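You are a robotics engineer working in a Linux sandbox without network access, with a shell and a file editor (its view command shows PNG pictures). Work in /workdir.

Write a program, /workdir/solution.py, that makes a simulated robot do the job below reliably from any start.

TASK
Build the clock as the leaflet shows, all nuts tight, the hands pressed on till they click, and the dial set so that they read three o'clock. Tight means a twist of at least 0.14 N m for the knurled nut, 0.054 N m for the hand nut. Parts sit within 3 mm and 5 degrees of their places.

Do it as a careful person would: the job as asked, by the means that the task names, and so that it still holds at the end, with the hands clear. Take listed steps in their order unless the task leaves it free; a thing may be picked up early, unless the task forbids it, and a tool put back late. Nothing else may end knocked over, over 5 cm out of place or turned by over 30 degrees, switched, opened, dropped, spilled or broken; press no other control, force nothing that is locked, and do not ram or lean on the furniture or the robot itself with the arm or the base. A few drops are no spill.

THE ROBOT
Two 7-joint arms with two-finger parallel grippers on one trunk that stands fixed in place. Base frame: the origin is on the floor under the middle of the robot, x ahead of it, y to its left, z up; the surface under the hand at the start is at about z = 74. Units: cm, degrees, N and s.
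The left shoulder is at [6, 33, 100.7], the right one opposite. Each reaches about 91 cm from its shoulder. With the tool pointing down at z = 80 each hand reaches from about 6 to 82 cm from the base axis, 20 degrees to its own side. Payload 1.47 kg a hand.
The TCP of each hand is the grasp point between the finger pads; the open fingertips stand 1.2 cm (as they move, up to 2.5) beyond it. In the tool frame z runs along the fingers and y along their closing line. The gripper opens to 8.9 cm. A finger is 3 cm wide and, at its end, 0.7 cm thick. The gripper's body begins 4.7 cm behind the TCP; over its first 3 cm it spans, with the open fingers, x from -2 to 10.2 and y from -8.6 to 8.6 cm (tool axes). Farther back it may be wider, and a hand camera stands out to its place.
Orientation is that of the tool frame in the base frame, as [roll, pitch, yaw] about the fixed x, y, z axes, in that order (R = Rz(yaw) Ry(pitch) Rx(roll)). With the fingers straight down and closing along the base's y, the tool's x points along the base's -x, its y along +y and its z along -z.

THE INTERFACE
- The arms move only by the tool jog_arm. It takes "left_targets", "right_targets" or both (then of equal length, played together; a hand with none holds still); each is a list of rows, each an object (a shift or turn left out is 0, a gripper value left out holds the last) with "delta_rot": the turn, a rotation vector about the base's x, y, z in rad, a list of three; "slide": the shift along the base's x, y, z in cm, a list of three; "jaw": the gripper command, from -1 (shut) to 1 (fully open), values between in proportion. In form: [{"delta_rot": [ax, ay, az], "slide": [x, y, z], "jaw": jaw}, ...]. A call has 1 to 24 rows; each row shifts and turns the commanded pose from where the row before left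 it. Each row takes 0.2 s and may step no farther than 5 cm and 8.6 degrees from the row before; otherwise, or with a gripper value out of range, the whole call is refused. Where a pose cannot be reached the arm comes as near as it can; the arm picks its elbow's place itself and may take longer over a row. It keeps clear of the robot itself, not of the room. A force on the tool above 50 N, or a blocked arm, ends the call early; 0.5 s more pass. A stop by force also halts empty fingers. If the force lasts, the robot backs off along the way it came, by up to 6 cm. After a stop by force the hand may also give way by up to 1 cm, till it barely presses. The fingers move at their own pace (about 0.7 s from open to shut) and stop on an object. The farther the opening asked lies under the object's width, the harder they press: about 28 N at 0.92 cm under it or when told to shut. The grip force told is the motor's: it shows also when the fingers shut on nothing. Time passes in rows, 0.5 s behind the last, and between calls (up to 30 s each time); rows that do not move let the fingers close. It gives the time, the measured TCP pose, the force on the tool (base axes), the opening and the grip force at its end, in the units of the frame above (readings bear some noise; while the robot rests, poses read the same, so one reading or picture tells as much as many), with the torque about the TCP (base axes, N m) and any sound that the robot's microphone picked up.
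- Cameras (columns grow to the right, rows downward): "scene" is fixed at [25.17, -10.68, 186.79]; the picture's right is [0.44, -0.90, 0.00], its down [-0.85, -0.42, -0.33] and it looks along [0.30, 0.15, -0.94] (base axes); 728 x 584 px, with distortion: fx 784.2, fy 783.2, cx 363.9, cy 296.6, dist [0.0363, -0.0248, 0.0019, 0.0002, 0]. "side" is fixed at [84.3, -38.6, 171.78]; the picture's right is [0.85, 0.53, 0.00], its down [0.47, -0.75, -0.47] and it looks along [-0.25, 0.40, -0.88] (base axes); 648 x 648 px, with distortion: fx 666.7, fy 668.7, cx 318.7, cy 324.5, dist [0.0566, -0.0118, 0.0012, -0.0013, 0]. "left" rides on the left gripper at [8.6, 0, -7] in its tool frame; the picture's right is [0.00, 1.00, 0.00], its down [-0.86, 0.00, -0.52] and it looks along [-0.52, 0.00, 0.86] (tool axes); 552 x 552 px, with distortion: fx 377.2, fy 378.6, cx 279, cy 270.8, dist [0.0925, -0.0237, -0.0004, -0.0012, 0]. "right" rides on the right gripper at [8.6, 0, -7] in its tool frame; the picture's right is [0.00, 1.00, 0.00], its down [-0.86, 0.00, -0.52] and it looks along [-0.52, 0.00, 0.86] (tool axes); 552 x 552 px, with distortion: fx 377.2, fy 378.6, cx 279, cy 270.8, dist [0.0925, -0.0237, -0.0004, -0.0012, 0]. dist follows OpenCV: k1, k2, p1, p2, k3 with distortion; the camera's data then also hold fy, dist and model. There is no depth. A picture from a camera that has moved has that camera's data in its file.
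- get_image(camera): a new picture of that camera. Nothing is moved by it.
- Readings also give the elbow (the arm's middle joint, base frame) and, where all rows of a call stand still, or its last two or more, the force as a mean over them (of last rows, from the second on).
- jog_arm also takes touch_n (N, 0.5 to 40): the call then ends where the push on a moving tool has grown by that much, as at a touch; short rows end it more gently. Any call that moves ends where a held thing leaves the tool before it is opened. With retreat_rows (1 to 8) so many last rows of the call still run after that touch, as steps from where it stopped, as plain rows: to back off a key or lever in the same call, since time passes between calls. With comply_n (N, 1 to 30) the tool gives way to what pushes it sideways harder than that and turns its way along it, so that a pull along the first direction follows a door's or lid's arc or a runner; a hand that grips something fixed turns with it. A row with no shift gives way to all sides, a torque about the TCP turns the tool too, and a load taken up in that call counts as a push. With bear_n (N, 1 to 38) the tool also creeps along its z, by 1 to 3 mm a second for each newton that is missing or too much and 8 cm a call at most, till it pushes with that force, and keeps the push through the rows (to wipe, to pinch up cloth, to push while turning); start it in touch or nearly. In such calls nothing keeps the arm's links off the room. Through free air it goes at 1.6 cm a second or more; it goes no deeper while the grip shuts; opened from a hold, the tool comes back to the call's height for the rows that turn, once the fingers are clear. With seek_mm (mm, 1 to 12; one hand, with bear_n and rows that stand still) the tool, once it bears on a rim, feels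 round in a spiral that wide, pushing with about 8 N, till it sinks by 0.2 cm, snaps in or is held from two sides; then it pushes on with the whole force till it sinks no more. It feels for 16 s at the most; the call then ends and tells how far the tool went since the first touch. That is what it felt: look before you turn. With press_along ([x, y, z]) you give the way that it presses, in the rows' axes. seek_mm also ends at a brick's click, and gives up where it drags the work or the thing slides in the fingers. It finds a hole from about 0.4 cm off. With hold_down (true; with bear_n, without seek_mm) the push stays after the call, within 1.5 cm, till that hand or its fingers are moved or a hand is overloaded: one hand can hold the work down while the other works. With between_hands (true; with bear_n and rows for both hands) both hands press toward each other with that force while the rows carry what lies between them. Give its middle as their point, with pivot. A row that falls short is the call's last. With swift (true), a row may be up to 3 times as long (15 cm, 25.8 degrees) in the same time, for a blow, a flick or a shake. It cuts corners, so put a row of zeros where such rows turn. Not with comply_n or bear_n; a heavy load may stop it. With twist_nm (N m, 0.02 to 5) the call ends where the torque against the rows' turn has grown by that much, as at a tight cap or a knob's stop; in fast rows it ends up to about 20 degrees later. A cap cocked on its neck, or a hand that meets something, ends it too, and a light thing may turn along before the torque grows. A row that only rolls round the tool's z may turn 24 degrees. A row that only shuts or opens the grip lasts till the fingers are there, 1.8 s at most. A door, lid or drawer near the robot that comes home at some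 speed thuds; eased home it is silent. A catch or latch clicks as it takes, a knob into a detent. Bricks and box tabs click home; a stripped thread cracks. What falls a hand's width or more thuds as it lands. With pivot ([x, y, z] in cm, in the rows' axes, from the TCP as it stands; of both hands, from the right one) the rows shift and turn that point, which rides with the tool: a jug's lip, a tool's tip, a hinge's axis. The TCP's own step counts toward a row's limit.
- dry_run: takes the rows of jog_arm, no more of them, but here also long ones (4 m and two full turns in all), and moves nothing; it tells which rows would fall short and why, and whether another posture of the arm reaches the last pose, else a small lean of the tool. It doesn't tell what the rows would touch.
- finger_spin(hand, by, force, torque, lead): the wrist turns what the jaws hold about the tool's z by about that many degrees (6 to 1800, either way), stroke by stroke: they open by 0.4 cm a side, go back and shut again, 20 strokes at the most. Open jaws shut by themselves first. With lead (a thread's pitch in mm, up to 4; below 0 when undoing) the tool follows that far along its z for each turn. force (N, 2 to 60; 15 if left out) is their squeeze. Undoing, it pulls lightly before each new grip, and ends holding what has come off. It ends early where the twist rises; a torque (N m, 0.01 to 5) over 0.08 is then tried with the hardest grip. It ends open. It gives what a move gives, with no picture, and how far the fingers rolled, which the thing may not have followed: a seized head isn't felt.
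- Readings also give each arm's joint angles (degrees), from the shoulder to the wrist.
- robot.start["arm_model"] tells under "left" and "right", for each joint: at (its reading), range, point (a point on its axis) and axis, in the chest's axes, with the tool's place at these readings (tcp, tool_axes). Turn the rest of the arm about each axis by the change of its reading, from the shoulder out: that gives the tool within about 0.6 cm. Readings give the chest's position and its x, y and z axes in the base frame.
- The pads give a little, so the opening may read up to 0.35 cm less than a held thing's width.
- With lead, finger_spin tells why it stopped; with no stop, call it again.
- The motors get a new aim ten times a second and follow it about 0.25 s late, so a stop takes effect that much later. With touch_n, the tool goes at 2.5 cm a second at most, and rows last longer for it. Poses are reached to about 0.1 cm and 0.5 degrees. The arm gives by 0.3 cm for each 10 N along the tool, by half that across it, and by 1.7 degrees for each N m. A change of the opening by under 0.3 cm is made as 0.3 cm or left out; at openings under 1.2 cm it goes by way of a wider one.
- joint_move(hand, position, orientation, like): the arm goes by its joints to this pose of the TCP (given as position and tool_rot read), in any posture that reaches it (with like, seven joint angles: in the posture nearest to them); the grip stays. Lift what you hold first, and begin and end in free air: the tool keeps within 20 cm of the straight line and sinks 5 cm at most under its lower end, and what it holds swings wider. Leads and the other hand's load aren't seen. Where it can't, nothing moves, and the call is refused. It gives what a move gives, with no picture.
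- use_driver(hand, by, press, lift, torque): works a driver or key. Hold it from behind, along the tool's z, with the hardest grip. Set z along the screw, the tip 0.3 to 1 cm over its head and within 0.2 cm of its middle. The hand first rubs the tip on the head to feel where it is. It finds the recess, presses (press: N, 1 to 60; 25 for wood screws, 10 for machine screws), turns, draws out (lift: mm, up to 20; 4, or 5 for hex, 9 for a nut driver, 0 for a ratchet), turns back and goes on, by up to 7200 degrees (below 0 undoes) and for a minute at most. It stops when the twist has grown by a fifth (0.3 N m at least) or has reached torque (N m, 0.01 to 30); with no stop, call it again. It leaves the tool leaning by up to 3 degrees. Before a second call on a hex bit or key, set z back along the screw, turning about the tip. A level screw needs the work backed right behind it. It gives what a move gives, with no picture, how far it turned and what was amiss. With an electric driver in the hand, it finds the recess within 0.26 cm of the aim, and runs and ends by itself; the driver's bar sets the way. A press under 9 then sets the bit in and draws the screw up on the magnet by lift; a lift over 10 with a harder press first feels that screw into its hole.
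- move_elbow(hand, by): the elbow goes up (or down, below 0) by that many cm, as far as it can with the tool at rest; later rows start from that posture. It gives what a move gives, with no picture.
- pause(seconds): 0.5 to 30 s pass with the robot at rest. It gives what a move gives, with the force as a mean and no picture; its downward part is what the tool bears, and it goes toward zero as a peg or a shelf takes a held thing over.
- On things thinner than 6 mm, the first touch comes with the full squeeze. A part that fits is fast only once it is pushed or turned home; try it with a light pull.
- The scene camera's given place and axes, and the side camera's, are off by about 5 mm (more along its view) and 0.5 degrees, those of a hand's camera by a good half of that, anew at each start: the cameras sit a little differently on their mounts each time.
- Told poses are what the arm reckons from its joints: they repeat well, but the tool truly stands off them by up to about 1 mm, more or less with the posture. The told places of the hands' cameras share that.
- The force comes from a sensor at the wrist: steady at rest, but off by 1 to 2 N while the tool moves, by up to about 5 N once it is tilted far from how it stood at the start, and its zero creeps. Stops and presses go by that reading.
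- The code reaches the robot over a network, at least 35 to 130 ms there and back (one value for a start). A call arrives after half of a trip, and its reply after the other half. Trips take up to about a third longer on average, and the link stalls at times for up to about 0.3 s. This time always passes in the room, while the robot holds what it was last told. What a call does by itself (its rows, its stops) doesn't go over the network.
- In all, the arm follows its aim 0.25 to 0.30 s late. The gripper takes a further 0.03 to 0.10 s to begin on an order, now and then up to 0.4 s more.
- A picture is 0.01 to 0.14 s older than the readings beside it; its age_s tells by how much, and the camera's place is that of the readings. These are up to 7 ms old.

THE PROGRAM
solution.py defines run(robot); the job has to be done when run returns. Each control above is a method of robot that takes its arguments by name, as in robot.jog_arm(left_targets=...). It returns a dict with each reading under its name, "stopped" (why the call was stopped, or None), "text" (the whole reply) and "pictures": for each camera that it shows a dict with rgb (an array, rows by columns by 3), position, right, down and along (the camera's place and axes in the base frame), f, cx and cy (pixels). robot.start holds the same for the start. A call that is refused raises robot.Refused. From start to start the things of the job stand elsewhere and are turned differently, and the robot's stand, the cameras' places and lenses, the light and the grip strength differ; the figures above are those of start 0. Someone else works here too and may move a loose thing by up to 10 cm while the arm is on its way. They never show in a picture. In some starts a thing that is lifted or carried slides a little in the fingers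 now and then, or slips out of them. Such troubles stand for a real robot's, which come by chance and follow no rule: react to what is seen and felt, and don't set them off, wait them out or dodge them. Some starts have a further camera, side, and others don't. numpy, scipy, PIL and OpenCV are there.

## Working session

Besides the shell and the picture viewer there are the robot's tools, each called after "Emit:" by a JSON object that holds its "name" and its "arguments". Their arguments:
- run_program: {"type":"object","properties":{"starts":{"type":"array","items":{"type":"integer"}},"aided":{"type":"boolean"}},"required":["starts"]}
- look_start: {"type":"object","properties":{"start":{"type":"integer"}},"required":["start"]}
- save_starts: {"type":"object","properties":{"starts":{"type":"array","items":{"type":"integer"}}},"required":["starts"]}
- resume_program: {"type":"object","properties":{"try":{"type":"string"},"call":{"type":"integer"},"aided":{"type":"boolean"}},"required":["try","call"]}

Start 0 reads:
t: 0.0
left_position: [46.24, 32.73, 100.96]
left_tool_rot: [179.9, 0.0, -180.0]
left_force: [0.0, 0.0, 0.0]
left_moment: [0.0, 0.0, 0.0]
left_opening: 8.89
left_grasp_force: 0.0
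left_joint angles: [67.0, -28.7, -55.9, 123.6, -24.4, 74.9, -158.5]
left_elbow: [5.51, 45.31, 127.78]
right_position: [45.23, -9.92, 100.23]
right_tool_rot: [-180.0, -0.1, 180.0]
right_force: [0.0, 0.0, 0.0]
right_moment: [0.0, 0.0, 0.0]
right_opening: 8.89
right_grasp_force: 0.1
right_joint angles: [26.1, -3.9, 4.2, 115.5, 0.4, 68.5, -149.8]
right_elbow: [8.69, -31.19, 130.29]
chest position: [-0.01, 0.0, 100.68]
chest axes: [[1.0, 0.0004, 0.0], [-0.0004, 1.0, 0.0], [0.0, 0.0, 1.0]]
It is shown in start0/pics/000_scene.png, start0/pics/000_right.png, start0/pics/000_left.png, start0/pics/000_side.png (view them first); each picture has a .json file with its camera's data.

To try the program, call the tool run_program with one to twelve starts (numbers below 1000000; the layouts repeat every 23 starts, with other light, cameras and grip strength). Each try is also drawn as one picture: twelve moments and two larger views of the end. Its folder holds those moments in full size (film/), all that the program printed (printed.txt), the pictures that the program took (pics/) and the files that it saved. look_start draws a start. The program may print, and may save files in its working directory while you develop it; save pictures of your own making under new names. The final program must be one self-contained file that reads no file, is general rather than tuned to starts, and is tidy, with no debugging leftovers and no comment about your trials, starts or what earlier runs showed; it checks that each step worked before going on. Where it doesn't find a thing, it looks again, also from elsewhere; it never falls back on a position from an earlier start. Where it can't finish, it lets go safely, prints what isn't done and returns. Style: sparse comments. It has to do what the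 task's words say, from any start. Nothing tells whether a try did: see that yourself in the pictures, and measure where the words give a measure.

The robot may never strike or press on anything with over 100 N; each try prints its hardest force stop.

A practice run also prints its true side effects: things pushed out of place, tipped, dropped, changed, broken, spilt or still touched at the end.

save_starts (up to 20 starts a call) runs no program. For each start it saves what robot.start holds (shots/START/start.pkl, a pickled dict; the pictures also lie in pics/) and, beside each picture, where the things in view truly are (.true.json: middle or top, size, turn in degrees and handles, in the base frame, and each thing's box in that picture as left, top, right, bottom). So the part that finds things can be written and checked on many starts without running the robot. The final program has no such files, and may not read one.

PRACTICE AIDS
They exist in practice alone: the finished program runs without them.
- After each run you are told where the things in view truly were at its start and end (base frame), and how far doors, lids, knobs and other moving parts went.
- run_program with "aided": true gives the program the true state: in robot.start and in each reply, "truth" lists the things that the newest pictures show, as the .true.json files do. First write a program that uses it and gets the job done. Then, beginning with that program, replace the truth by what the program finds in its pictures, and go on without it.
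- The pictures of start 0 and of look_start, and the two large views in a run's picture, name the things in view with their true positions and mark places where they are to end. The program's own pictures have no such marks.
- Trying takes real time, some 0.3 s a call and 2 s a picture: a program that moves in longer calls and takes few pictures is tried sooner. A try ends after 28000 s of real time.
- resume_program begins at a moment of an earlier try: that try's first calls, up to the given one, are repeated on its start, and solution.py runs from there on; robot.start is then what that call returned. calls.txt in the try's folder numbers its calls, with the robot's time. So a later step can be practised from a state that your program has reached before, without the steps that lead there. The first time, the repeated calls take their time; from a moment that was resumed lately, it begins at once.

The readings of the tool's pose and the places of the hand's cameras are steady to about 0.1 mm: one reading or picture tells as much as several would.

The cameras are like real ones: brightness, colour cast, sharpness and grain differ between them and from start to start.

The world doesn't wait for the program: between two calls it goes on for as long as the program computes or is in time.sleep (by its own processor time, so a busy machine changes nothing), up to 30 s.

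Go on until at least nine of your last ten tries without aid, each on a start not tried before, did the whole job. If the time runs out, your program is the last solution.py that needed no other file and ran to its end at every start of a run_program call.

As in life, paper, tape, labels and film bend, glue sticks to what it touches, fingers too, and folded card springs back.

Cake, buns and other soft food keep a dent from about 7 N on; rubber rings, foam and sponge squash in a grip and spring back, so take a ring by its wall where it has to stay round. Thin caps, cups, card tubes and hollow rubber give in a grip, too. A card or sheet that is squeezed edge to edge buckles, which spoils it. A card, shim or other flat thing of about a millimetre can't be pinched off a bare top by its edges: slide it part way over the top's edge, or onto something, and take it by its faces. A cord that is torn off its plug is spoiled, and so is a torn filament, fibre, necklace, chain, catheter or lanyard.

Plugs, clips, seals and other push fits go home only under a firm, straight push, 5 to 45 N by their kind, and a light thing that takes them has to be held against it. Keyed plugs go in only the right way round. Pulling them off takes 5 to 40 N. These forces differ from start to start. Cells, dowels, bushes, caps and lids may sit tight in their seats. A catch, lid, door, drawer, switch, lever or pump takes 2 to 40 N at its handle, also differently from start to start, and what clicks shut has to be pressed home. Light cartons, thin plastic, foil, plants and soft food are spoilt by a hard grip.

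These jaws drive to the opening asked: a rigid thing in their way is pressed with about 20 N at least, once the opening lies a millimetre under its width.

```bash
cd /workdir; ls -laR . | head -60; for f in start0/pics/*.json; do echo $f; cat $f; echo; done; nproc; free -g; python3 -V
```

```text
.:
total 16
drwxr-xr-x  4 agent agent 4096 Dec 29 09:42 .
drwxr-xr-x 22 root  root  4096 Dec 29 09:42 ..
drwxr-xr-x  2 agent agent 4096 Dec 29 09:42 pics
drwxr-xr-x  3 agent agent 4096 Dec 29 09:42 start0

./pics:
total 8
drwxr-xr-x 2 agent agent 4096 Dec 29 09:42 .
drwxr-xr-x 4 agent agent 4096 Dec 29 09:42 ..

./start0:
total 12
drwxr-xr-x 3 agent agent 4096 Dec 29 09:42 .
drwxr-xr-x 4 agent agent 4096 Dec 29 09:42 ..
drwxr-xr-x 2 agent agent 4096 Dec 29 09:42 pics

./start0/pics:
total 1900
drwxr-xr-x 2 agent agent   4096 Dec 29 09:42 .
drwxr-xr-x 3 agent agent   4096 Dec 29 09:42 ..
-rw-r--r-- 1 agent agent    271 Jan  1  1970 000_left.json
-rw-r--r-- 1 agent agent 324291 Jan  1  1970 000_left.png
-rw-r--r-- 1 agent agent    274 Jan  1  1970 000_right.json
-rw-r--r-- 1 agent agent 353434 Jan  1  1970 000_right.png
-rw-r--r-- 1 agent agent    275 Jan  1  1970 000_scene.json
-rw-r--r-- 1 agent agent 627753 Jan  1  1970 000_scene.png
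-rw-r--r-- 1 agent agent    272 Jan  1  1970 000_side.json
-rw-r--r-- 1 agent agent 605301 Jan  1  1970 000_side.png
start0/pics/000_left.json
{"position": [37.65, 32.66, 108.01], "right": [-0.0002, 1.0, 0.0005], "down": [0.8567, -0.0, 0.5159], "along": [0.5159, 0.0006, -0.8567], "f": 377.2, "cx": 279.0, "cy": 270.8, "fy": 378.6, "dist": [0.0925, -0.0237, -0.0004, -0.0012, 0], "model": "radial", "age_s": 0.044}
start0/pics/000_right.json
{"position": [36.48, -9.85, 107.23], "right": [0.0003, 1.0, -0.0006], "down": [0.8572, 0.0001, 0.5149], "along": [0.5149, -0.0008, -0.8572], "f": 377.2, "cx": 279.0, "cy": 270.8, "fy": 378.6, "dist": [0.0925, -0.0237, -0.0004, -0.0012, 0], "model": "radial", "age_s": 0.053}
start0/pics/000_scene.json
{"position": [25.17, -10.68, 186.79], "right": [0.4418, -0.8971, 0.0], "down": [-0.8461, -0.4167, -0.3325], "along": [0.2983, 0.1469, -0.9431], "f": 784.2, "cx": 363.9, "cy": 296.6, "fy": 783.2, "dist": [0.0363, -0.0248, 0.0019, 0.0002, 0], "model": "radial", "age_s": 0.042}
start0/pics/000_side.json
{"position": [84.3, -38.6, 171.78], "right": [0.848, 0.5299, 0.0], "down": [0.4682, -0.7493, -0.4684], "along": [-0.2482, 0.3972, -0.8835], "f": 666.7, "cx": 318.7, "cy": 324.5, "fy": 668.7, "dist": [0.0566, -0.0118, 0.0012, -0.0013, 0], "model": "radial", "age_s": 0.044}
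2
               total        used        free      shared  buff/cache   available
Mem:               3           0           3           0           0           3
Swap:              0           0           0
Python 3.13.15
```

View /workdir/start0/pics/000_scene.png

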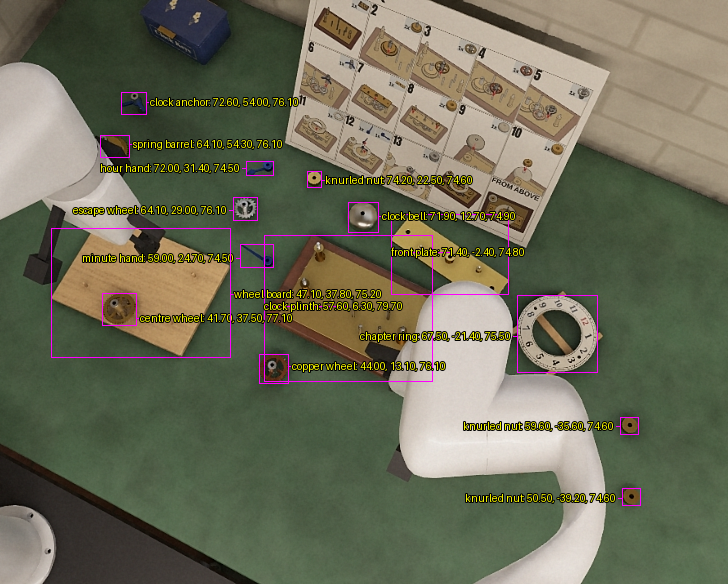

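View /workdir/start0/pics/000_right.png

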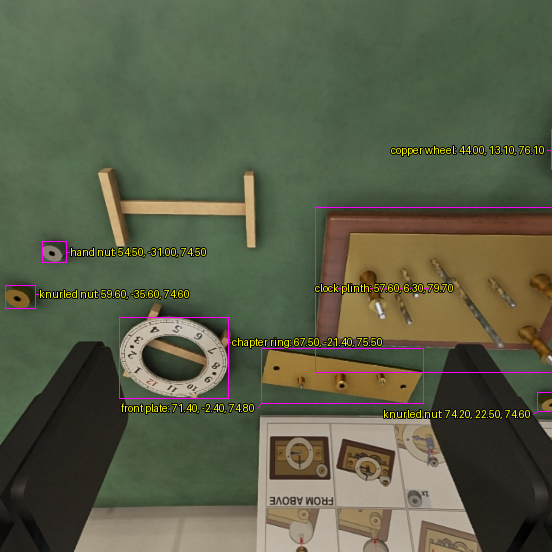

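View /workdir/start0/pics/000_left.png

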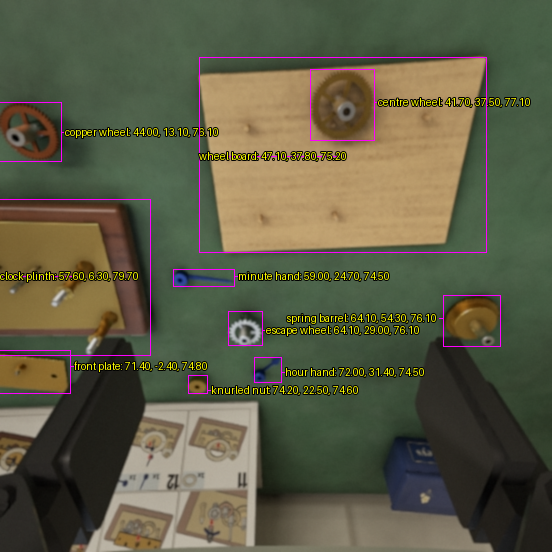

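View /workdir/start0/pics/000_side.png

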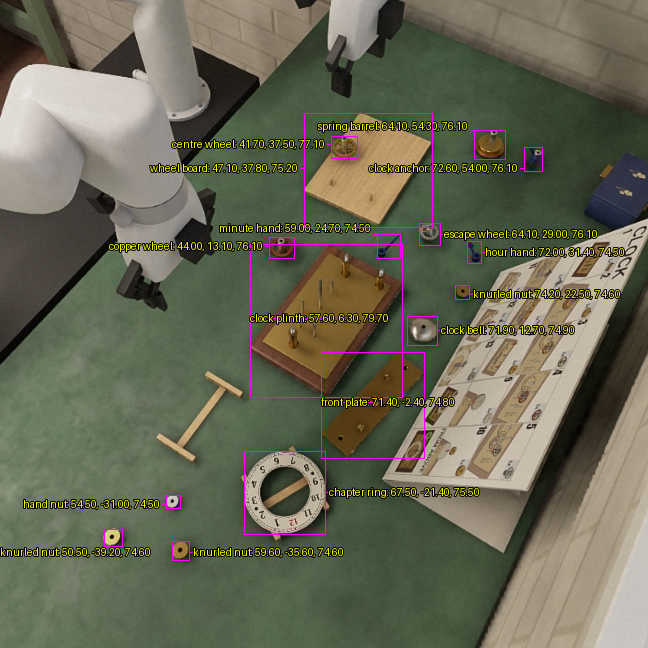

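Emit:
{"name": "save_starts", "arguments": {"starts": [0,1,2,3,4,5,6,7,8,9,10,11,12,13,14,15,16,17,18,19]}}

```text
shots/0: start.pkl, pics/000_scene.true.json, pics/000_right.true.json, pics/000_left.true.json, pics/000_side.true.json
shots/1: start.pkl, pics/000_scene.true.json, pics/000_right.true.json, pics/000_left.true.json, pics/000_side.true.json
shots/2: start.pkl, pics/000_scene.true.json, pics/000_right.true.json, pics/000_left.true.json, pics/000_side.true.json
shots/3: start.pkl, pics/000_scene.true.json, pics/000_right.true.json, pics/000_left.true.json, pics/000_side.true.json
shots/4: start.pkl, pics/000_scene.true.json, pics/000_right.true.json, pics/000_left.true.json, pics/000_side.true.json
shots/5: start.pkl, pics/000_scene.true.json, pics/000_right.true.json, pics/000_left.true.json, pics/000_side.true.json
shots/6: start.pkl, pics/000_scene.true.json, pics/000_right.true.json, pics/000_left.true.json, pics/000_side.true.json
shots/7: start.pkl, pics/000_scene.true.json, pics/000_right.true.json, pics/000_left.true.json, pics/000_side.true.json
shots/8: start.pkl, pics/000_scene.true.json, pics/000_right.true.json, pics/000_left.true.json, pics/000_side.true.json
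shots/9: start.pkl, pics/000_scene.true.json, pics/000_right.true.json, pics/000_left.true.json, pics/000_side.true.json
shots/10: start.pkl, pics/000_scene.true.json, pics/000_right.true.json, pics/000_left.true.json, pics/000_side.true.json
shots/11: start.pkl, pics/000_scene.true.json, pics/000_right.true.json, pics/000_left.true.json, pics/000_side.true.json
shots/12: start.pkl, pics/000_scene.true.json, pics/000_right.true.json, pics/000_left.true.json, pics/000_side.true.json
shots/13: start.pkl, pics/000_scene.true.json, pics/000_right.true.json, pics/000_left.true.json, pics/000_side.true.json
shots/14: start.pkl, pics/000_scene.true.json, pics/000_right.true.json, pics/000_left.true.json, pics/000_side.true.json
shots/15: start.pkl, pics/000_scene.true.json, pics/000_right.true.json, pics/000_left.true.json, pics/000_side.true.json
shots/16: start.pkl, pics/000_scene.true.json, pics/000_right.true.json, pics/000_left.true.json, pics/000_side.true.json
shots/17: start.pkl, pics/000_scene.true.json, pics/000_right.true.json, pics/000_left.true.json, pics/000_side.true.json
shots/18: start.pkl, pics/000_scene.true.json, pics/000_right.true.json, pics/000_left.true.json, pics/000_side.true.json
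shots/19: start.pkl, pics/000_scene.true.json, pics/000_right.true.json, pics/000_left.true.json, pics/000_side.true.json
```

```bash
cd /workdir; ls -R shots | head -40; python3 -c "
import cv2, scipy, numpy, PIL; print(cv2.__version__, scipy.__version__, numpy.__version__, PIL.__version__)"; pip list 2>/dev/null; which gcc g++ cc
```

```text
shots:
0
1
10
11
12
13
14
15
16
17
18
19
2
3
4
5
6
7
8
9

shots/0:
pics
start.pkl

shots/0/pics:
000_left.json
000_left.png
000_left.true.json
000_right.json
000_right.png
000_right.true.json
000_scene.json
000_scene.png
000_scene.true.json
000_side.json
000_side.png
000_side.true.json

4.12.0 1.16.1 2.3.5 12.3.0which: no gcc in (/usr/local/sbin:/usr/local/bin:/usr/sbin:/usr/bin:/sbin:/bin)
which: no g++ in (/usr/local/sbin:/usr/local/bin:/usr/sbin:/usr/bin:/sbin:/bin)
which: no cc in (/usr/local/sbin:/usr/local/bin:/usr/sbin:/usr/bin:/sbin:/bin)
```

```bash
cd /workdir; cat shots/0/pics/000_side.true.json; echo; echo; cat shots/0/pics/000_scene.true.json | head -c 1500; python3 -c "
import pickle
d=pickle.load(open('shots/0/start.pkl','rb'))
for k,v in d.items():
    if k=='pictures':
        for c,p in v.items():
            print(c,{kk:(vv if kk!='rgb' else vv.shape) for kk,vv in p.items()})
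    else: print(k,':',v)
"
```

```text
{"time_s": 0.0, "things": [{"name": "clock plinth", "centre": [57.6, 6.3, 79.7], "size": [24.0, 15.0, 11.5], "yaw": -91.0, "tilt": 0, "foot_top_z": [74.0, 85.5], "box": [250, 244, 402, 397]}, {"name": "spring barrel", "centre": [64.1, 54.3, 76.1], "size": [5.3, 5.3, 4.2], "yaw": -141.0, "tilt": 0, "foot_top_z": [74.0, 78.2], "box": [474, 130, 505, 159]}, {"name": "centre wheel", "centre": [41.7, 37.5, 77.1], "size": [4.3, 4.3, 4.2], "yaw": -121.0, "tilt": 0, "foot_top_z": [75.0, 79.2], "box": [331, 136, 357, 158]}, {"name": "copper wheel", "centre": [44.0, 13.1, 76.1], "size": [3.7, 3.7, 4.2], "yaw": -89.0, "tilt": 0, "foot_top_z": [74.0, 78.2], "box": [269, 237, 294, 258]}, {"name": "escape wheel", "centre": [64.1, 29.0, 76.1], "size": [3.5, 3.5, 4.2], "yaw": -151.0, "tilt": 0, "foot_top_z": [74.0, 78.2], "box": [419, 223, 440, 245]}, {"name": "clock anchor", "centre": [72.6, 54.0, 76.1], "size": [4.2, 2.3, 4.2], "yaw": -81.0, "tilt": 0, "foot_top_z": [74.0, 78.2], "box": [524, 147, 542, 171]}, {"name": "front plate", "centre": [71.4, -2.4, 74.8], "size": [18.4, 5.4, 1.7], "yaw": -100.0, "tilt": 0, "foot_top_z": [74.0, 75.7], "box": [321, 352, 424, 458]}, {"name": "chapter ring", "centre": [67.5, -21.4, 75.5], "size": [11.8, 11.8, 0.3], "yaw": -131.0, "tilt": 0, "foot_top_z": [75.4, 75.7], "box": [244, 451, 325, 534]}, {"name": "clock bell", "centre": [71.9, 12.7, 74.9], "size": [4.6, 4.6, 1.8], "yaw": -38.0, "tilt": 0, "foot_top_z": [74.0, 75.8], "box": [407, 316, 437, 345]}, {"name": "knurled nut", "centre": [74.2, 22.5, 74.6], "size": [2.1, 2.1, 1.2], "yaw": 59.0, "tilt": 0, "foot_top_z": [74.0, 75.2], "box": [455, 285, 469, 299]}, {"name": "knurled nut", "centre": [50.5, -39.2, 74.6], "size": [2.1, 2.1, 1.2], "yaw": 80.0, "tilt":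 0, "foot_top_z": [74.0, 75.2], "box": [104, 529, 122, 546]}, {"name": "hour hand", "centre": [72.0, 31.4, 74.5], "size": [4.5, 1.4, 1.0], "yaw": 134.0, "tilt": 0, "foot_top_z": [74.0, 75.0], "box": [467, 241, 481, 263]}, {"name": "minute hand", "centre": [59.0, 24.7, 74.5], "size": [1.4, 6.2, 1.0], "yaw": -8.0, "tilt": 0, "foot_top_z": [74.0, 75.0], "box": [377, 234, 400, 258]}, {"name": "hand nut", "centre": [54.5, -31.0, 74.5], "size": [1.6, 1.6, 1.1], "yaw": 37.0, "tilt": 0, "foot_top_z": [74.0, 75.1], "box": [166, 495, 180, 508]}, {"name": "knurled nut", "centre": [59.6, -35.6, 74.6], "size": [2.1, 2.1, 1.2], "yaw": -17.0, "tilt": 0, "foot_top_z": [74.0, 75.2], "box": [172, 541, 189, 560]}, {"name": "wheel board", "centre": [47.1, 37.8, 75.2], "size": [22.0, 15.6, 2.4], "yaw": -87.0, "tilt": 0, "foot_top_z": [74.0, 76.4], "box": [304, 113, 432, 227]}]}

{"time_s": 0.0, "things": [{"name": "clock plinth", "centre": [57.6, 6.3, 79.7], "size": [24.0, 15.0, 11.5], "yaw": -91.0, "tilt": 0, "foot_top_z": [74.0, 85.5], "box": [264, 235, 432, 381]}, {"name": "spring barrel", "centre": [64.1, 54.3, 76.1], "size": [5.3, 5.3, 4.2], "yaw": -141.0, "tilt": 0, "foot_top_z": [74.0, 78.2], "box": [100, 135, 129, 157]}, {"name": "centre wheel", "centre": [41.7, 37.5, 77.1], "size": [4.3, 4.3, 4.2], "yaw": -121.0, "tilt": 0, "foot_top_z": [75.0, 79.2], "box": [102, 293, 136, 325]}, {"name": "copper wheel", "centre": [44.0, 13.1, 76.1], "size": [3.7, 3.7, 4.2], "yaw": -89.0, "tilt": 0, "foot_top_z": [74.0, 78.2], "box": [259, 354, 288, 383]}, {"name": "escape wheel", "centre": [64.1, 29.0, 76.1], "size": [3.5, 3.5, 4.2], "yaw": -151.0, "tilt": 0, "foot_top_z": [74.0, 78.2], "box": [233, 197, 257, 220]}, {"name": "clock anchor", "centre": [72.6, 54.0, 76.1], "size": [4.2, 2.3, 4.2], "yaw":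 -81.0, "tilt": 0, "foot_top_z": [74.0, 78.2], "box": [121, 92, 146, 114]}, {"name": "front plate", "centre": [71.4, -2.4, 74.8], "size": [18.4, 5.4, 1.7], "yaw": -100.0, "tilt": 0, "foot_top_z": [74.0, 75.7], "box": [391, 214, 508, 294]}, {"name": "chapter ring", "centre": [67.5, -21.4, 75.5], "size": [11.8, 11.8, 0.3], "yaw": -131.0, "tilt": 0, "foot_top_z": [75.4, 75.7], "box": [517, 295, 597, 372]}, {"name": "clock bell", "centre": [71.9, 12.7, 74.9], "size": [4.6, 4.6, 1.8], "yaw": -38.0, "tilt": 0, "foot_top_z": [74.0, 75.8], "box": [348, 202, 378, 232]}stopped : None
text : t: 0.0
left_position: [46.24, 32.73, 100.96]
left_tool_rot: [179.9, 0.0, -180.0]
left_force: [0.0, 0.0, 0.0]
left_moment: [0.0, 0.0, 0.0]
left_opening: 8.89
left_grasp_force: 0.0
left_joint angles: [67.0, -28.7, -55.9, 123.6, -24.4, 74.9, -158.5]
left_elbow: [5.51, 45.31, 127.78]
right_position: [45.23, -9.92, 100.23]
right_tool_rot: [-180.0, -0.1, 180.0]
right_force: [0.0, 0.0, 0.0]
right_moment: [0.0, 0.0, 0.0]
right_opening: 8.89
right_grasp_force: 0.1
right_joint angles: [26.1, -3.9, 4.2, 115.5, 0.4, 68.5, -149.8]
right_elbow: [8.69, -31.19, 130.29]
chest position: [-0.01, 0.0, 100.68]
chest axes: [[1.0, 0.0004, 0.0], [-0.0004, 1.0, 0.0], [0.0, 0.0, 1.0]]
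t : 0.0
left_position : [46.24, 32.73, 100.96]
left_tool_rot : [179.9, 0.0, -180.0]
left_force : [0.0, 0.0, 0.0]
left_moment : [0.0, 0.0, 0.0]
left_opening : 8.89
left_grasp_force : 0.0
left_joint angles : [67.0, -28.7, -55.9, 123.6, -24.4, 74.9, -158.5]
left_elbow : [5.51, 45.31, 127.78]
right_position : [45.23, -9.92, 100.23]
right_tool_rot : [-180.0, -0.1, 180.0]
right_force : [0.0, 0.0, 0.0]
right_moment : [0.0, 0.0, 0.0]
right_opening : 8.89
right_grasp_force : 0.1
right_joint angles : [26.1, -3.9, 4.2, 115.5, 0.4, 68.5, -149.8]
right_elbow : [8.69, -31.19, 130.29]
chest position : [-0.01, 0.0, 100.68]
chest axes : [[1.0, 0.0004, 0.0], [-0.0004, 1.0, 0.0], [0.0, 0.0, 1.0]]
scene {'position': array([ 25.17, -10.68, 186.79]), 'right': array([ 0.4418, -0.8971,  0.    ]), 'down': array([-0.8461, -0.4167, -0.3325]), 'along': array([ 0.2983,  0.1469, -0.9431]), 'f': 784.2, 'cx': 363.9, 'cy': 296.6, 'fy': 783.2, 'dist': array([ 0.0363, -0.0248,  0.0019,  0.0002,  0.    ]), 'model': 'radial', 'age_s': 0.042, 'rgb': (584, 728, 3)}
right {'position': array([ 36.48,  -9.85, 107.23]), 'right': array([ 3.e-04,  1.e+00, -6.e-04]), 'down': array([8.572e-01, 1.000e-04, 5.149e-01]), 'along': array([ 5.149e-01, -8.000e-04, -8.572e-01]), 'f': 377.2, 'cx': 279.0, 'cy': 270.8, 'fy': 378.6, 'dist': array([ 0.0925, -0.0237, -0.0004, -0.0012,  0.    ]), 'model': 'radial', 'age_s': 0.053, 'rgb': (552, 552, 3)}
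left {'position': array([ 37.65,  32.66, 108.01]), 'right': array([-2.e-04,  1.e+00,  5.e-04]), 'down': array([ 0.8567, -0.    ,  0.5159]), 'along': array([ 5.159e-01,  6.000e-04, -8.567e-01]), 'f': 377.2, 'cx': 279.0, 'cy': 270.8, 'fy': 378.6, 'dist': array([ 0.0925, -0.0237, -0.0004, -0.0012,  0.    ]), 'model': 'radial', 'age_s': 0.044, 'rgb': (552, 552, 3)}
side {'position': array([ 84.3 , -38.6 , 171.78]), 'right': array([0.848 , 0.5299, 0.    ]), 'down': array([ 0.4682, -0.7493, -0.4684]), 'along': array([-0.2482,  0.3972, -0.8835]), 'f': 666.7, 'cx': 318.7, 'cy': 324.5, 'fy': 668.7, 'dist': array([ 0.0566, -0.0118,  0.0012, -0.0013,  0.    ]), 'model': 'radial', 'age_s': 0.044, 'rgb': (648, 648, 3)}
arm_model : {'left': {'at': [67.05, -28.67, -55.9, 123.64, -24.35, 74.86, -158.51], 'range': [[-175.0, 175.0], [-116.0, 118.0], [-175.0, 175.0], [-3.0, 181.0], [-175.0, 175.0], [-95.0, 178.0], [-175.0, 175.0]], 'point': [[6.0, 33.0, 0.0], [6.0, 33.0, 0.0], [0.52, 45.95, 25.71], [5.53, 45.26, 27.12], [39.18, 35.46, 24.96], [39.18, 35.46, 24.96], [46.25, 32.69, 15.25]], 'axis': [[0.0, 0.0, -1.0], [0.9208, 0.39, 0.0], [0.1871, -0.4418, -0.8774], [0.233, 0.8876, -0.3973], [-0.8982, 0.353, 0.2621], [0.366, 0.9306, 0.0007], [0.0005, -0.001, 1.0]], 'slides': [False, False, False, False, False, False, False], 'tcp': [46.24, 32.71, 0.27], 'tool_axes': [[-1.0, -0.0005, 0.0005], [-0.0005, 1.0, 0.001], [-0.0005, 0.001, -1.0]]}, 'right': {'at': [26.1, -3.94, 4.21, 115.48, 0.35, 68.54, -149.81], 'range': [[-175.0, 175.0], [-116.0, 118.0], [-175.0, 175.0], [-3.0, 181.0], [-175.0, 175.0], [-95.0, 178.0], [-175.0, 175.0]], 'point': [[6.0, -33.0, 0.0], [6.0, -33.0, 0.0], [4.19, -33.89, 29.23], [8.71, -31.24, 29.59], [38.69, -13.76, 24.22], [38.69, -13.76, 24.22], [45.24, -9.94, 14.51]],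 'axis': [[0.0, 0.0, 1.0], [-0.44, 0.898, 0.0], [-0.0618, -0.0303, 0.9976], [-0.5046, 0.8634, -0.005], [0.8039, 0.4677, -0.3673], [-0.5026, 0.8645, 0.0007], [-0.0017, -0.0002, -1.0]], 'slides': [False, False, False, False, False, False, False], 'tcp': [45.21, -9.94, -0.47], 'tool_axes': [[-1.0, 0.0003, 0.0017], [0.0003, 1.0, -0.0002], [-0.0017, -0.0002, -1.0]]}}
```

Emit:
{"name": "save_starts", "arguments": {"starts": [20,21,22,23,24,25,26,27,28,29,30,31,32,33,34,35,36,37,38,39]}}

```text
shots/20: start.pkl, pics/000_scene.true.json, pics/000_right.true.json, pics/000_left.true.json, pics/000_side.true.json
shots/21: start.pkl, pics/000_scene.true.json, pics/000_right.true.json, pics/000_left.true.json, pics/000_side.true.json
shots/22: start.pkl, pics/000_scene.true.json, pics/000_right.true.json, pics/000_left.true.json, pics/000_side.true.json
shots/23: start.pkl, pics/000_scene.true.json, pics/000_right.true.json, pics/000_left.true.json, pics/000_side.true.json
shots/24: start.pkl, pics/000_scene.true.json, pics/000_right.true.json, pics/000_left.true.json, pics/000_side.true.json
shots/25: start.pkl, pics/000_scene.true.json, pics/000_right.true.json, pics/000_left.true.json, pics/000_side.true.json
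shots/26: start.pkl, pics/000_scene.true.json, pics/000_right.true.json, pics/000_left.true.json, pics/000_side.true.json
shots/27: start.pkl, pics/000_scene.true.json, pics/000_right.true.json, pics/000_left.true.json, pics/000_side.true.json
shots/28: start.pkl, pics/000_scene.true.json, pics/000_right.true.json, pics/000_left.true.json, pics/000_side.true.json
shots/29: start.pkl, pics/000_scene.true.json, pics/000_right.true.json, pics/000_left.true.json, pics/000_side.true.json
shots/30: start.pkl, pics/000_scene.true.json, pics/000_right.true.json, pics/000_left.true.json, pics/000_side.true.json
shots/31: start.pkl, pics/000_scene.true.json, pics/000_right.true.json, pics/000_left.true.json, pics/000_side.true.json
shots/32: start.pkl, pics/000_scene.true.json, pics/000_right.true.json, pics/000_left.true.json, pics/000_side.true.json
shots/33: start.pkl, pics/000_scene.true.json, pics/000_right.true.json, pics/000_left.true.json, pics/000_side.true.json
shots/34: start.pkl, pics/000_scene.true.json, pics/000_right.true.json, pics/000_left.true.json, pics/000_side.true.json
shots/35: start.pkl, pics/000_scene.true.json, pics/000_right.true.json, pics/000_left.true.json, pics/000_side.true.json
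shots/36: start.pkl, pics/000_scene.true.json, pics/000_right.true.json, pics/000_left.true.json, pics/000_side.true.json
shots/37: start.pkl, pics/000_scene.true.json, pics/000_right.true.json, pics/000_left.true.json, pics/000_side.true.json
shots/38: start.pkl, pics/000_scene.true.json, pics/000_right.true.json, pics/000_left.true.json, pics/000_side.true.json
shots/39: start.pkl, pics/000_scene.true.json, pics/000_right.true.json, pics/000_left.true.json, pics/000_side.true.json
```

```bash
cd /workdir; mkdir -p dev view; cat > dev/truth.py <<'E'
import json,glob,pickle
def truth(s):
    out=[]
    for f in sorted(glob.glob(f'/workdir/shots/{s}/pics/*.true.json')):
        for t in json.load(open(f))['things']:
            if not any(o['name']==t['name'] and o['centre']==t['centre'] for o in out): out.append(t)
    return out
def start(s): return pickle.load(open(f'/workdir/shots/{s}/start.pkl','rb'))
E
cd dev; python3 -c "
from truth import *
for s in range(26):
    d=start(s)
    print('---',s,list(d['pictures']),d['left_position'],d['right_position'],d['chest position'], d['chest axes'][0])
    for t in sorted(truth(s),key=lambda t:t['name']):
        if s<4 or t['name'] in('clock plinth','wheel board'): print('  ',t['name'],t['centre'],t['size'],t['yaw'],t['tilt'],t['foot_top_z'],{k:v for k,v in t.items() if k not in('name','centre','size','yaw','tilt','foot_top_z','box')})
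"
python3 -c "
import cv2,numpy as np
for k in range(2):
    ims=[cv2.resize(cv2.imread(f'/workdir/shots/{s}/pics/000_scene.png'),(660,530)) for s in range(k*6,k*6+6)]
    cv2.imwrite(f'/workdir/view/m{k}.png',np.vstack([np.hstack(ims[:3]),np.hstack(ims[3:])]))
"
```

```text
--- 0 ['scene', 'right', 'left', 'side'] [46.24, 32.73, 100.96] [45.23, -9.92, 100.23] [-0.01, 0.0, 100.68] [1.0, 0.0004, 0.0]
   centre wheel [41.7, 37.5, 77.1] [4.3, 4.3, 4.2] -121.0 0 [75.0, 79.2] {}
   chapter ring [67.5, -21.4, 75.5] [11.8, 11.8, 0.3] -131.0 0 [75.4, 75.7] {}
   clock anchor [72.6, 54.0, 76.1] [4.2, 2.3, 4.2] -81.0 0 [74.0, 78.2] {}
   clock bell [71.9, 12.7, 74.9] [4.6, 4.6, 1.8] -38.0 0 [74.0, 75.8] {}
   clock plinth [57.6, 6.3, 79.7] [24.0, 15.0, 11.5] -91.0 0 [74.0, 85.5] {}
   copper wheel [44.0, 13.1, 76.1] [3.7, 3.7, 4.2] -89.0 0 [74.0, 78.2] {}
   escape wheel [64.1, 29.0, 76.1] [3.5, 3.5, 4.2] -151.0 0 [74.0, 78.2] {}
   front plate [71.4, -2.4, 74.8] [18.4, 5.4, 1.7] -100.0 0 [74.0, 75.7] {}
   hand nut [54.5, -31.0, 74.5] [1.6, 1.6, 1.1] 37.0 0 [74.0, 75.1] {}
   hour hand [72.0, 31.4, 74.5] [4.5, 1.4, 1.0] 134.0 0 [74.0, 75.0] {}
   knurled nut [74.2, 22.5, 74.6] [2.1, 2.1, 1.2] 59.0 0 [74.0, 75.2] {}
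   knurled nut [50.5, -39.2, 74.6] [2.1, 2.1, 1.2] 80.0 0 [74.0, 75.2] {}
   knurled nut [59.6, -35.6, 74.6] [2.1, 2.1, 1.2] -17.0 0 [74.0, 75.2] {}
   minute hand [59.0, 24.7, 74.5] [1.4, 6.2, 1.0] -8.0 0 [74.0, 75.0] {}
   spring barrel [64.1, 54.3, 76.1] [5.3, 5.3, 4.2] -141.0 0 [74.0, 78.2] {}
   wheel board [47.1, 37.8, 75.2] [22.0, 15.6, 2.4] -87.0 0 [74.0, 76.4] {}
--- 1 ['scene', 'right', 'left', 'side'] [48.63, 32.75, 99.09] [44.51, -12.59, 99.04] [-0.0, -0.01, 100.7] [1.0, 0.0, 0.0]
   centre wheel [48.7, 11.7, 76.1] [4.3, 4.3, 4.2] 92.0 0 [74.0, 78.2] {}
   chapter ring [68.5, -29.6, 75.5] [11.8, 11.8, 0.3] -109.0 0 [75.4, 75.7] {}
   clock anchor [50.4, -11.9, 76.1] [4.2, 2.3, 4.2] 93.0 0 [74.0, 78.2] {}
   clock bell [44.2, 38.4, 75.4] [4.6, 4.6, 1.8] -144.0 13 [73.8, 77.0] {}
   clock plinth [62.6, 3.5, 79.7] [24.0, 15.0, 11.5] -90.0 0 [74.0, 85.5] {}
   copper wheel [76.8, 35.7, 76.1] [3.7, 3.7, 4.2] -27.0 0 [74.0, 78.2] {}
   escape wheel [76.2, 12.9, 76.1] [3.5, 3.5, 4.2] -38.0 0 [74.0, 78.2] {}
   front plate [52.5, -42.1, 74.8] [18.4, 5.4, 1.7] 143.0 0 [74.0, 75.7] {}
   hand nut [75.8, -0.7, 74.5] [1.6, 1.6, 1.1] 96.0 0 [74.0, 75.1] {}
   hour hand [76.3, 22.0, 74.5] [4.5, 1.4, 1.0] -157.0 0 [74.0, 75.0] {}
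   knurled nut [48.3, -3.5, 74.6] [2.1, 2.1, 1.2] 8.0 0 [74.0, 75.2] {}
   knurled nut [78.3, -41.4, 74.6] [2.1, 2.1, 1.2] 34.0 0 [74.0, 75.2] {}
   knurled nut [54.8, -38.1, 74.6] [2.1, 2.1, 1.2] 64.0 0 [74.0, 75.2] {}
   minute hand [46.3, 39.1, 74.5] [1.4, 6.2, 1.0] -115.0 0 [74.0, 75.0] {}
   spring barrel [64.7, 53.2, 76.1] [5.3, 5.3, 4.2] -164.0 0 [74.0, 78.2] {}
   wheel board [61.1, 31.0, 75.2] [22.0, 15.6, 2.4] -90.0 0 [74.0, 76.4] {}
--- 2 ['scene', 'right', 'left', 'side'] [43.03, 17.07, 107.46] [41.72, -20.09, 109.0] [0.0, -0.01, 100.69] [1.0, 0.0004, 0.0]
   centre wheel [70.4, 43.7, 76.1] [4.3, 4.3, 4.2] 28.0 0 [74.0, 78.2] {}
   chapter ring [68.4, -28.2, 75.5] [11.8, 11.8, 0.3] -120.0 0 [75.4, 75.7] {}
   clock anchor [66.9, 34.7, 76.1] [4.2, 2.3, 4.2] -113.0 0 [74.0, 78.2] {}
   clock bell [39.2, 8.8, 74.9] [4.6, 4.6, 1.8] -12.0 0 [74.0, 75.8] {}
   clock plinth [57.6, 3.5, 79.7] [24.0, 15.0, 11.5] -90.0 0 [74.0, 85.5] {}
   copper wheel [42.9, -6.9, 76.1] [3.7, 3.7, 4.2] -16.0 0 [74.0, 78.2] {}
   escape wheel [73.0, 36.4, 76.1] [3.5, 3.5, 4.2] -153.0 0 [74.0, 78.2] {}
   front plate [42.7, -38.4, 75.6] [18.4, 5.4, 1.7] 116.0 17 [74.0, 77.2] {}
   hand nut [65.1, -12.8, 74.5] [1.6, 1.6, 1.1] -142.0 0 [74.0, 75.1] {}
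   hour hand [45.9, 10.0, 74.5] [4.5, 1.4, 1.0] -75.0 0 [74.0, 75.0] {}
   knurled nut [69.7, -5.3, 74.6] [2.1, 2.1, 1.2] -21.0 0 [74.0, 75.2] {}
   knurled nut [42.5, 3.2, 74.6] [2.1, 2.1, 1.2] 161.0 0 [74.0, 75.2] {}
   knurled nut [34.2, -10.5, 74.6] [2.1, 2.1, 1.2] 5.0 0 [74.0, 75.2] {}
   minute hand [39.7, 42.6, 74.5] [1.4, 6.2, 1.0] 8.0 0 [74.0, 75.0] {}
   plate rest [47.5, -28.1, 74.7] [12.8, 6.8, 1.4] -104.0 0 [74.0, 75.4] {}
   spring barrel [68.9, 21.3, 76.1] [5.3, 5.3, 4.2] -95.0 0 [74.0, 78.2] {}
--- 3 ['scene', 'right', 'left', 'side'] [25.25, 55.2, 102.89] [37.63, -10.82, 107.41] [0.02, 0.01, 100.7] [1.0, 0.0004, 0.0]
   centre wheel [73.7, 2.9, 76.1] [4.3, 4.3, 4.2] 92.0 0 [74.0, 78.2] {}
   chapter ring [69.1, -27.1, 75.5] [11.8, 11.8, 0.3] -84.0 0 [75.4, 75.7] {}
   clock anchor [63.8, 32.7, 77.1] [4.2, 2.3, 4.2] 100.0 0 [75.0, 79.2] {}
   clock bell [45.5, 19.8, 74.9] [4.6, 4.6, 1.8] -69.0 0 [74.0, 75.8] {}
   clock plinth [62.1, -2.7, 79.7] [24.0, 15.0, 11.5] -90.0 0 [74.0, 85.5] {}
   copper wheel [64.9, 45.7, 76.1] [3.7, 3.7, 4.2] -84.0 0 [74.0, 78.2] {}
   escape wheel [80.1, 36.8, 76.1] [3.5, 3.5, 4.2] -137.0 0 [74.0, 78.2] {}
   front plate [70.1, -38.3, 75.7] [18.4, 5.4, 1.7] -8.0 7 [74.0, 77.5] {}
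   hand nut [45.4, 1.5, 74.5] [1.6, 1.6, 1.1] 169.0 0 [74.0, 75.1] {}
   hour hand [73.8, 28.4, 74.5] [4.5, 1.4, 1.0] -17.0 0 [74.0, 75.0] {}
   knurled nut [74.7, 18.0, 74.6] [2.1, 2.1, 1.2] 81.0 0 [74.0, 75.2] {}
   knurled nut [45.7, -33.3, 74.6] [2.1, 2.1, 1.2] 83.0 0 [74.0, 75.2] {}
   minute hand [78.3, 23.9, 74.5] [1.4, 6.2, 1.0] 88.0 0 [74.0, 75.0] {}
   plate rest [55.9, -30.3, 74.7] [12.8, 6.8, 1.4] -70.0 0 [74.0, 75.4] {}
   spring barrel [72.6, 42.7, 76.1] [5.3, 5.3, 4.2] -170.0 0 [74.0, 78.2] {}
--- 4 ['scene', 'right', 'left', 'side'] [46.91, 25.54, 100.94] [42.04, -19.32, 107.24] [-0.01, -0.0, 100.7] [1.0, 0.0004, 0.0]
   clock plinth [63.7, -2.5, 79.7] [24.0, 15.0, 11.5] -95.0 0 [74.0, 85.5] {}
   wheel board [60.2, 26.6, 75.2] [22.0, 15.6, 2.4] -92.0 0 [74.0, 76.4] {}
--- 5 ['scene', 'right', 'left', 'side'] [36.48, 28.46, 109.43] [44.64, -12.21, 99.56] [0.01, 0.01, 100.7] [1.0, 0.0, 0.0]
   clock plinth [62.6, 8.5, 79.7] [24.0, 15.0, 11.5] -90.0 0 [74.0, 85.5] {}
--- 6 ['scene', 'right', 'left', 'side'] [29.6, 65.33, 103.93] [44.49, -12.68, 105.33] [-0.0, -0.0, 100.7] [1.0, 0.0, 0.0]
   clock plinth [46.3, 6.6, 79.7] [24.0, 15.0, 11.5] -80.0 0 [74.0, 85.5] {}
--- 7 ['scene', 'right', 'left', 'side'] [61.43, 21.41, 98.64] [43.99, -14.49, 104.78] [0.0, 0.0, 100.69] [1.0, 0.0004, 0.0]
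   clock plinth [65.1, -11.1, 79.7] [24.0, 15.0, 11.5] -63.0 0 [74.0, 85.5] {}
   wheel board [61.1, 16.0, 75.2] [22.0, 15.6, 2.4] -90.0 0 [74.0, 76.4] {}
--- 8 ['scene', 'right', 'left', 'side'] [45.99, 27.42, 101.18] [45.89, -6.01, 100.96] [-0.01, 0.01, 100.71] [1.0, 0.0004, 0.0]
   clock plinth [38.2, -5.3, 79.7] [24.0, 15.0, 11.5] 90.0 0 [74.0, 85.5] {}
   wheel board [56.1, 26.0, 75.2] [22.0, 15.6, 2.4] -90.0 0 [74.0, 76.4] {}
--- 9 ['scene', 'right', 'left', 'side'] [45.34, 9.41, 103.71] [45.85, -34.41, 102.9] [-0.01, -0.0, 100.7] [1.0, 0.0004, 0.0]
   clock plinth [57.6, -11.5, 79.7] [24.0, 15.0, 11.5] -90.0 0 [74.0, 85.5] {}
--- 10 ['scene', 'right', 'left', 'side'] [44.54, 29.12, 100.93] [44.35, -13.39, 104.51] [-0.0, 0.01, 100.69] [1.0, 0.0, 0.0]
   clock plinth [57.3, -6.3, 79.7] [24.0, 15.0, 11.5] -165.0 0 [74.0, 85.5] {}
   wheel board [61.1, 26.0, 75.2] [22.0, 15.6, 2.4] -90.0 0 [74.0, 76.4] {}
--- 11 ['scene', 'right', 'left', 'side'] [35.87, 59.65, 106.55] [40.15, -23.08, 105.87] [0.01, -0.02, 100.69] [1.0, 0.0004, 0.0]
   clock plinth [63.8, -4.0, 79.7] [24.0, 15.0, 11.5] 178.0 0 [74.0, 85.5] {}
--- 12 ['scene', 'right', 'left', 'side'] [58.16, 22.52, 98.43] [41.9, -19.66, 105.24] [0.01, -0.0, 100.68] [1.0, 0.0004, 0.0]
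   clock plinth [56.1, 1.0, 79.7] [24.0, 15.0, 11.5] -94.0 0 [74.0, 85.5] {}
   wheel board [57.5, 31.6, 75.2] [22.0, 15.6, 2.4] -92.0 0 [74.0, 76.4] {}
--- 13 ['scene', 'right', 'left', 'side'] [44.77, 11.72, 105.46] [41.29, -21.08, 105.83] [0.01, 0.0, 100.72] [1.0, 0.0004, 0.0]
   clock plinth [62.2, -9.2, 79.7] [24.0, 15.0, 11.5] -14.0 0 [74.0, 85.5] {}
--- 14 ['scene', 'right', 'left', 'side'] [43.91, 30.41, 100.51] [37.43, -11.39, 106.82] [0.01, 0.02, 100.7] [1.0, 0.0004, 0.0]
   clock plinth [55.8, -0.9, 79.7] [24.0, 15.0, 11.5] -107.0 0 [74.0, 85.5] {}
   wheel board [56.1, 31.0, 75.2] [22.0, 15.6, 2.4] -90.0 0 [74.0, 76.4] {}
--- 15 ['scene', 'right', 'left', 'side'] [38.63, 6.31, 108.25] [36.59, -33.48, 109.55] [0.0, 0.0, 100.7] [1.0, 0.0004, 0.0]
   clock plinth [52.5, -16.3, 79.7] [24.0, 15.0, 11.5] 1.0 0 [74.0, 85.5] {}
   wheel board [51.5, 18.2, 75.2] [22.0, 15.6, 2.4] -104.0 0 [74.0, 76.4] {}
--- 16 ['scene', 'right', 'left', 'side'] [42.33, 18.76, 108.37] [38.09, -8.76, 106.47] [0.02, -0.0, 100.71] [1.0, 0.0, 0.0]
   clock plinth [58.5, 1.3, 79.7] [24.0, 15.0, 11.5] -81.0 0 [74.0, 85.5] {}
--- 17 ['scene', 'right', 'left', 'side'] [42.7, 17.78, 107.84] [37.42, -11.56, 107.82] [0.01, 0.01, 100.7] [1.0, 0.0004, 0.0]
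   clock plinth [61.4, -8.5, 79.7] [24.0, 15.0, 11.5] -64.0 0 [74.0, 85.5] {}
   wheel board [56.8, 22.8, 75.2] [22.0, 15.6, 2.4] -88.0 0 [74.0, 76.4] {}
--- 18 ['scene', 'right', 'left', 'side'] [49.14, 21.04, 98.61] [42.05, -19.28, 102.09] [0.01, 0.02, 100.72] [1.0, 0.0004, 0.0]
   clock plinth [37.1, -4.1, 79.7] [24.0, 15.0, 11.5] -55.0 0 [74.0, 85.5] {}
   wheel board [55.1, 24.5, 75.2] [22.0, 15.6, 2.4] -90.0 0 [74.0, 76.4] {}
--- 19 ['scene', 'right', 'left', 'side'] [42.35, 32.6, 102.27] [45.46, -8.79, 100.79] [-0.0, 0.01, 100.7] [1.0, 0.0004, 0.0]
   clock plinth [55.2, 8.8, 79.7] [24.0, 15.0, 11.5] -87.0 0 [74.0, 85.5] {}
--- 20 ['scene', 'right', 'left', 'side'] [43.62, 15.43, 101.07] [50.84, -31.62, 99.01] [0.0, 0.01, 100.7] [1.0, 0.0004, 0.0]
   clock plinth [40.8, -4.1, 79.7] [24.0, 15.0, 11.5] -95.0 0 [74.0, 85.5] {}
--- 21 ['scene', 'right', 'left', 'side'] [44.99, 10.81, 103.92] [46.51, -32.65, 98.99] [0.01, 0.01, 100.69] [1.0, 0.0004, 0.0]
   clock plinth [54.1, -8.9, 79.7] [24.0, 15.0, 11.5] 13.0 0 [74.0, 85.5] {}
--- 22 ['scene', 'right', 'left', 'side'] [44.09, 34.55, 103.1] [45.45, -8.8, 100.71] [-0.0, 0.02, 100.68] [1.0, 0.0004, 0.0]
   clock plinth [58.6, 4.7, 79.7] [24.0, 15.0, 11.5] -82.0 0 [74.0, 85.5] {}
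   wheel board [56.1, 31.0, 75.2] [22.0, 15.6, 2.4] -90.0 0 [74.0, 76.4] {}
--- 23 ['scene', 'right', 'left', 'side'] [44.78, 36.02, 103.51] [45.34, -9.26, 100.56] [0.01, 0.0, 100.69] [1.0, 0.0004, 0.0]
   clock plinth [57.6, 6.3, 79.7] [24.0, 15.0, 11.5] -91.0 0 [74.0, 85.5] {}
--- 24 ['scene', 'right', 'left', 'side'] [39.07, 24.75, 106.47] [38.05, -9.26, 107.54] [0.01, 0.0, 100.7] [1.0, 0.0, 0.0]
   clock plinth [62.6, 3.5, 79.7] [24.0, 15.0, 11.5] -90.0 0 [74.0, 85.5] {}
   wheel board [61.1, 31.0, 75.2] [22.0, 15.6, 2.4] -90.0 0 [74.0, 76.4] {}
--- 25 ['scene', 'right', 'left', 'side'] [42.78, 17.58, 107.87] [42.87, -17.4, 102.47] [0.02, -0.01, 100.7] [1.0, 0.0004, 0.0]
   clock plinth [57.6, 3.5, 79.7] [24.0, 15.0, 11.5] -90.0 0 [74.0, 85.5] {}
```

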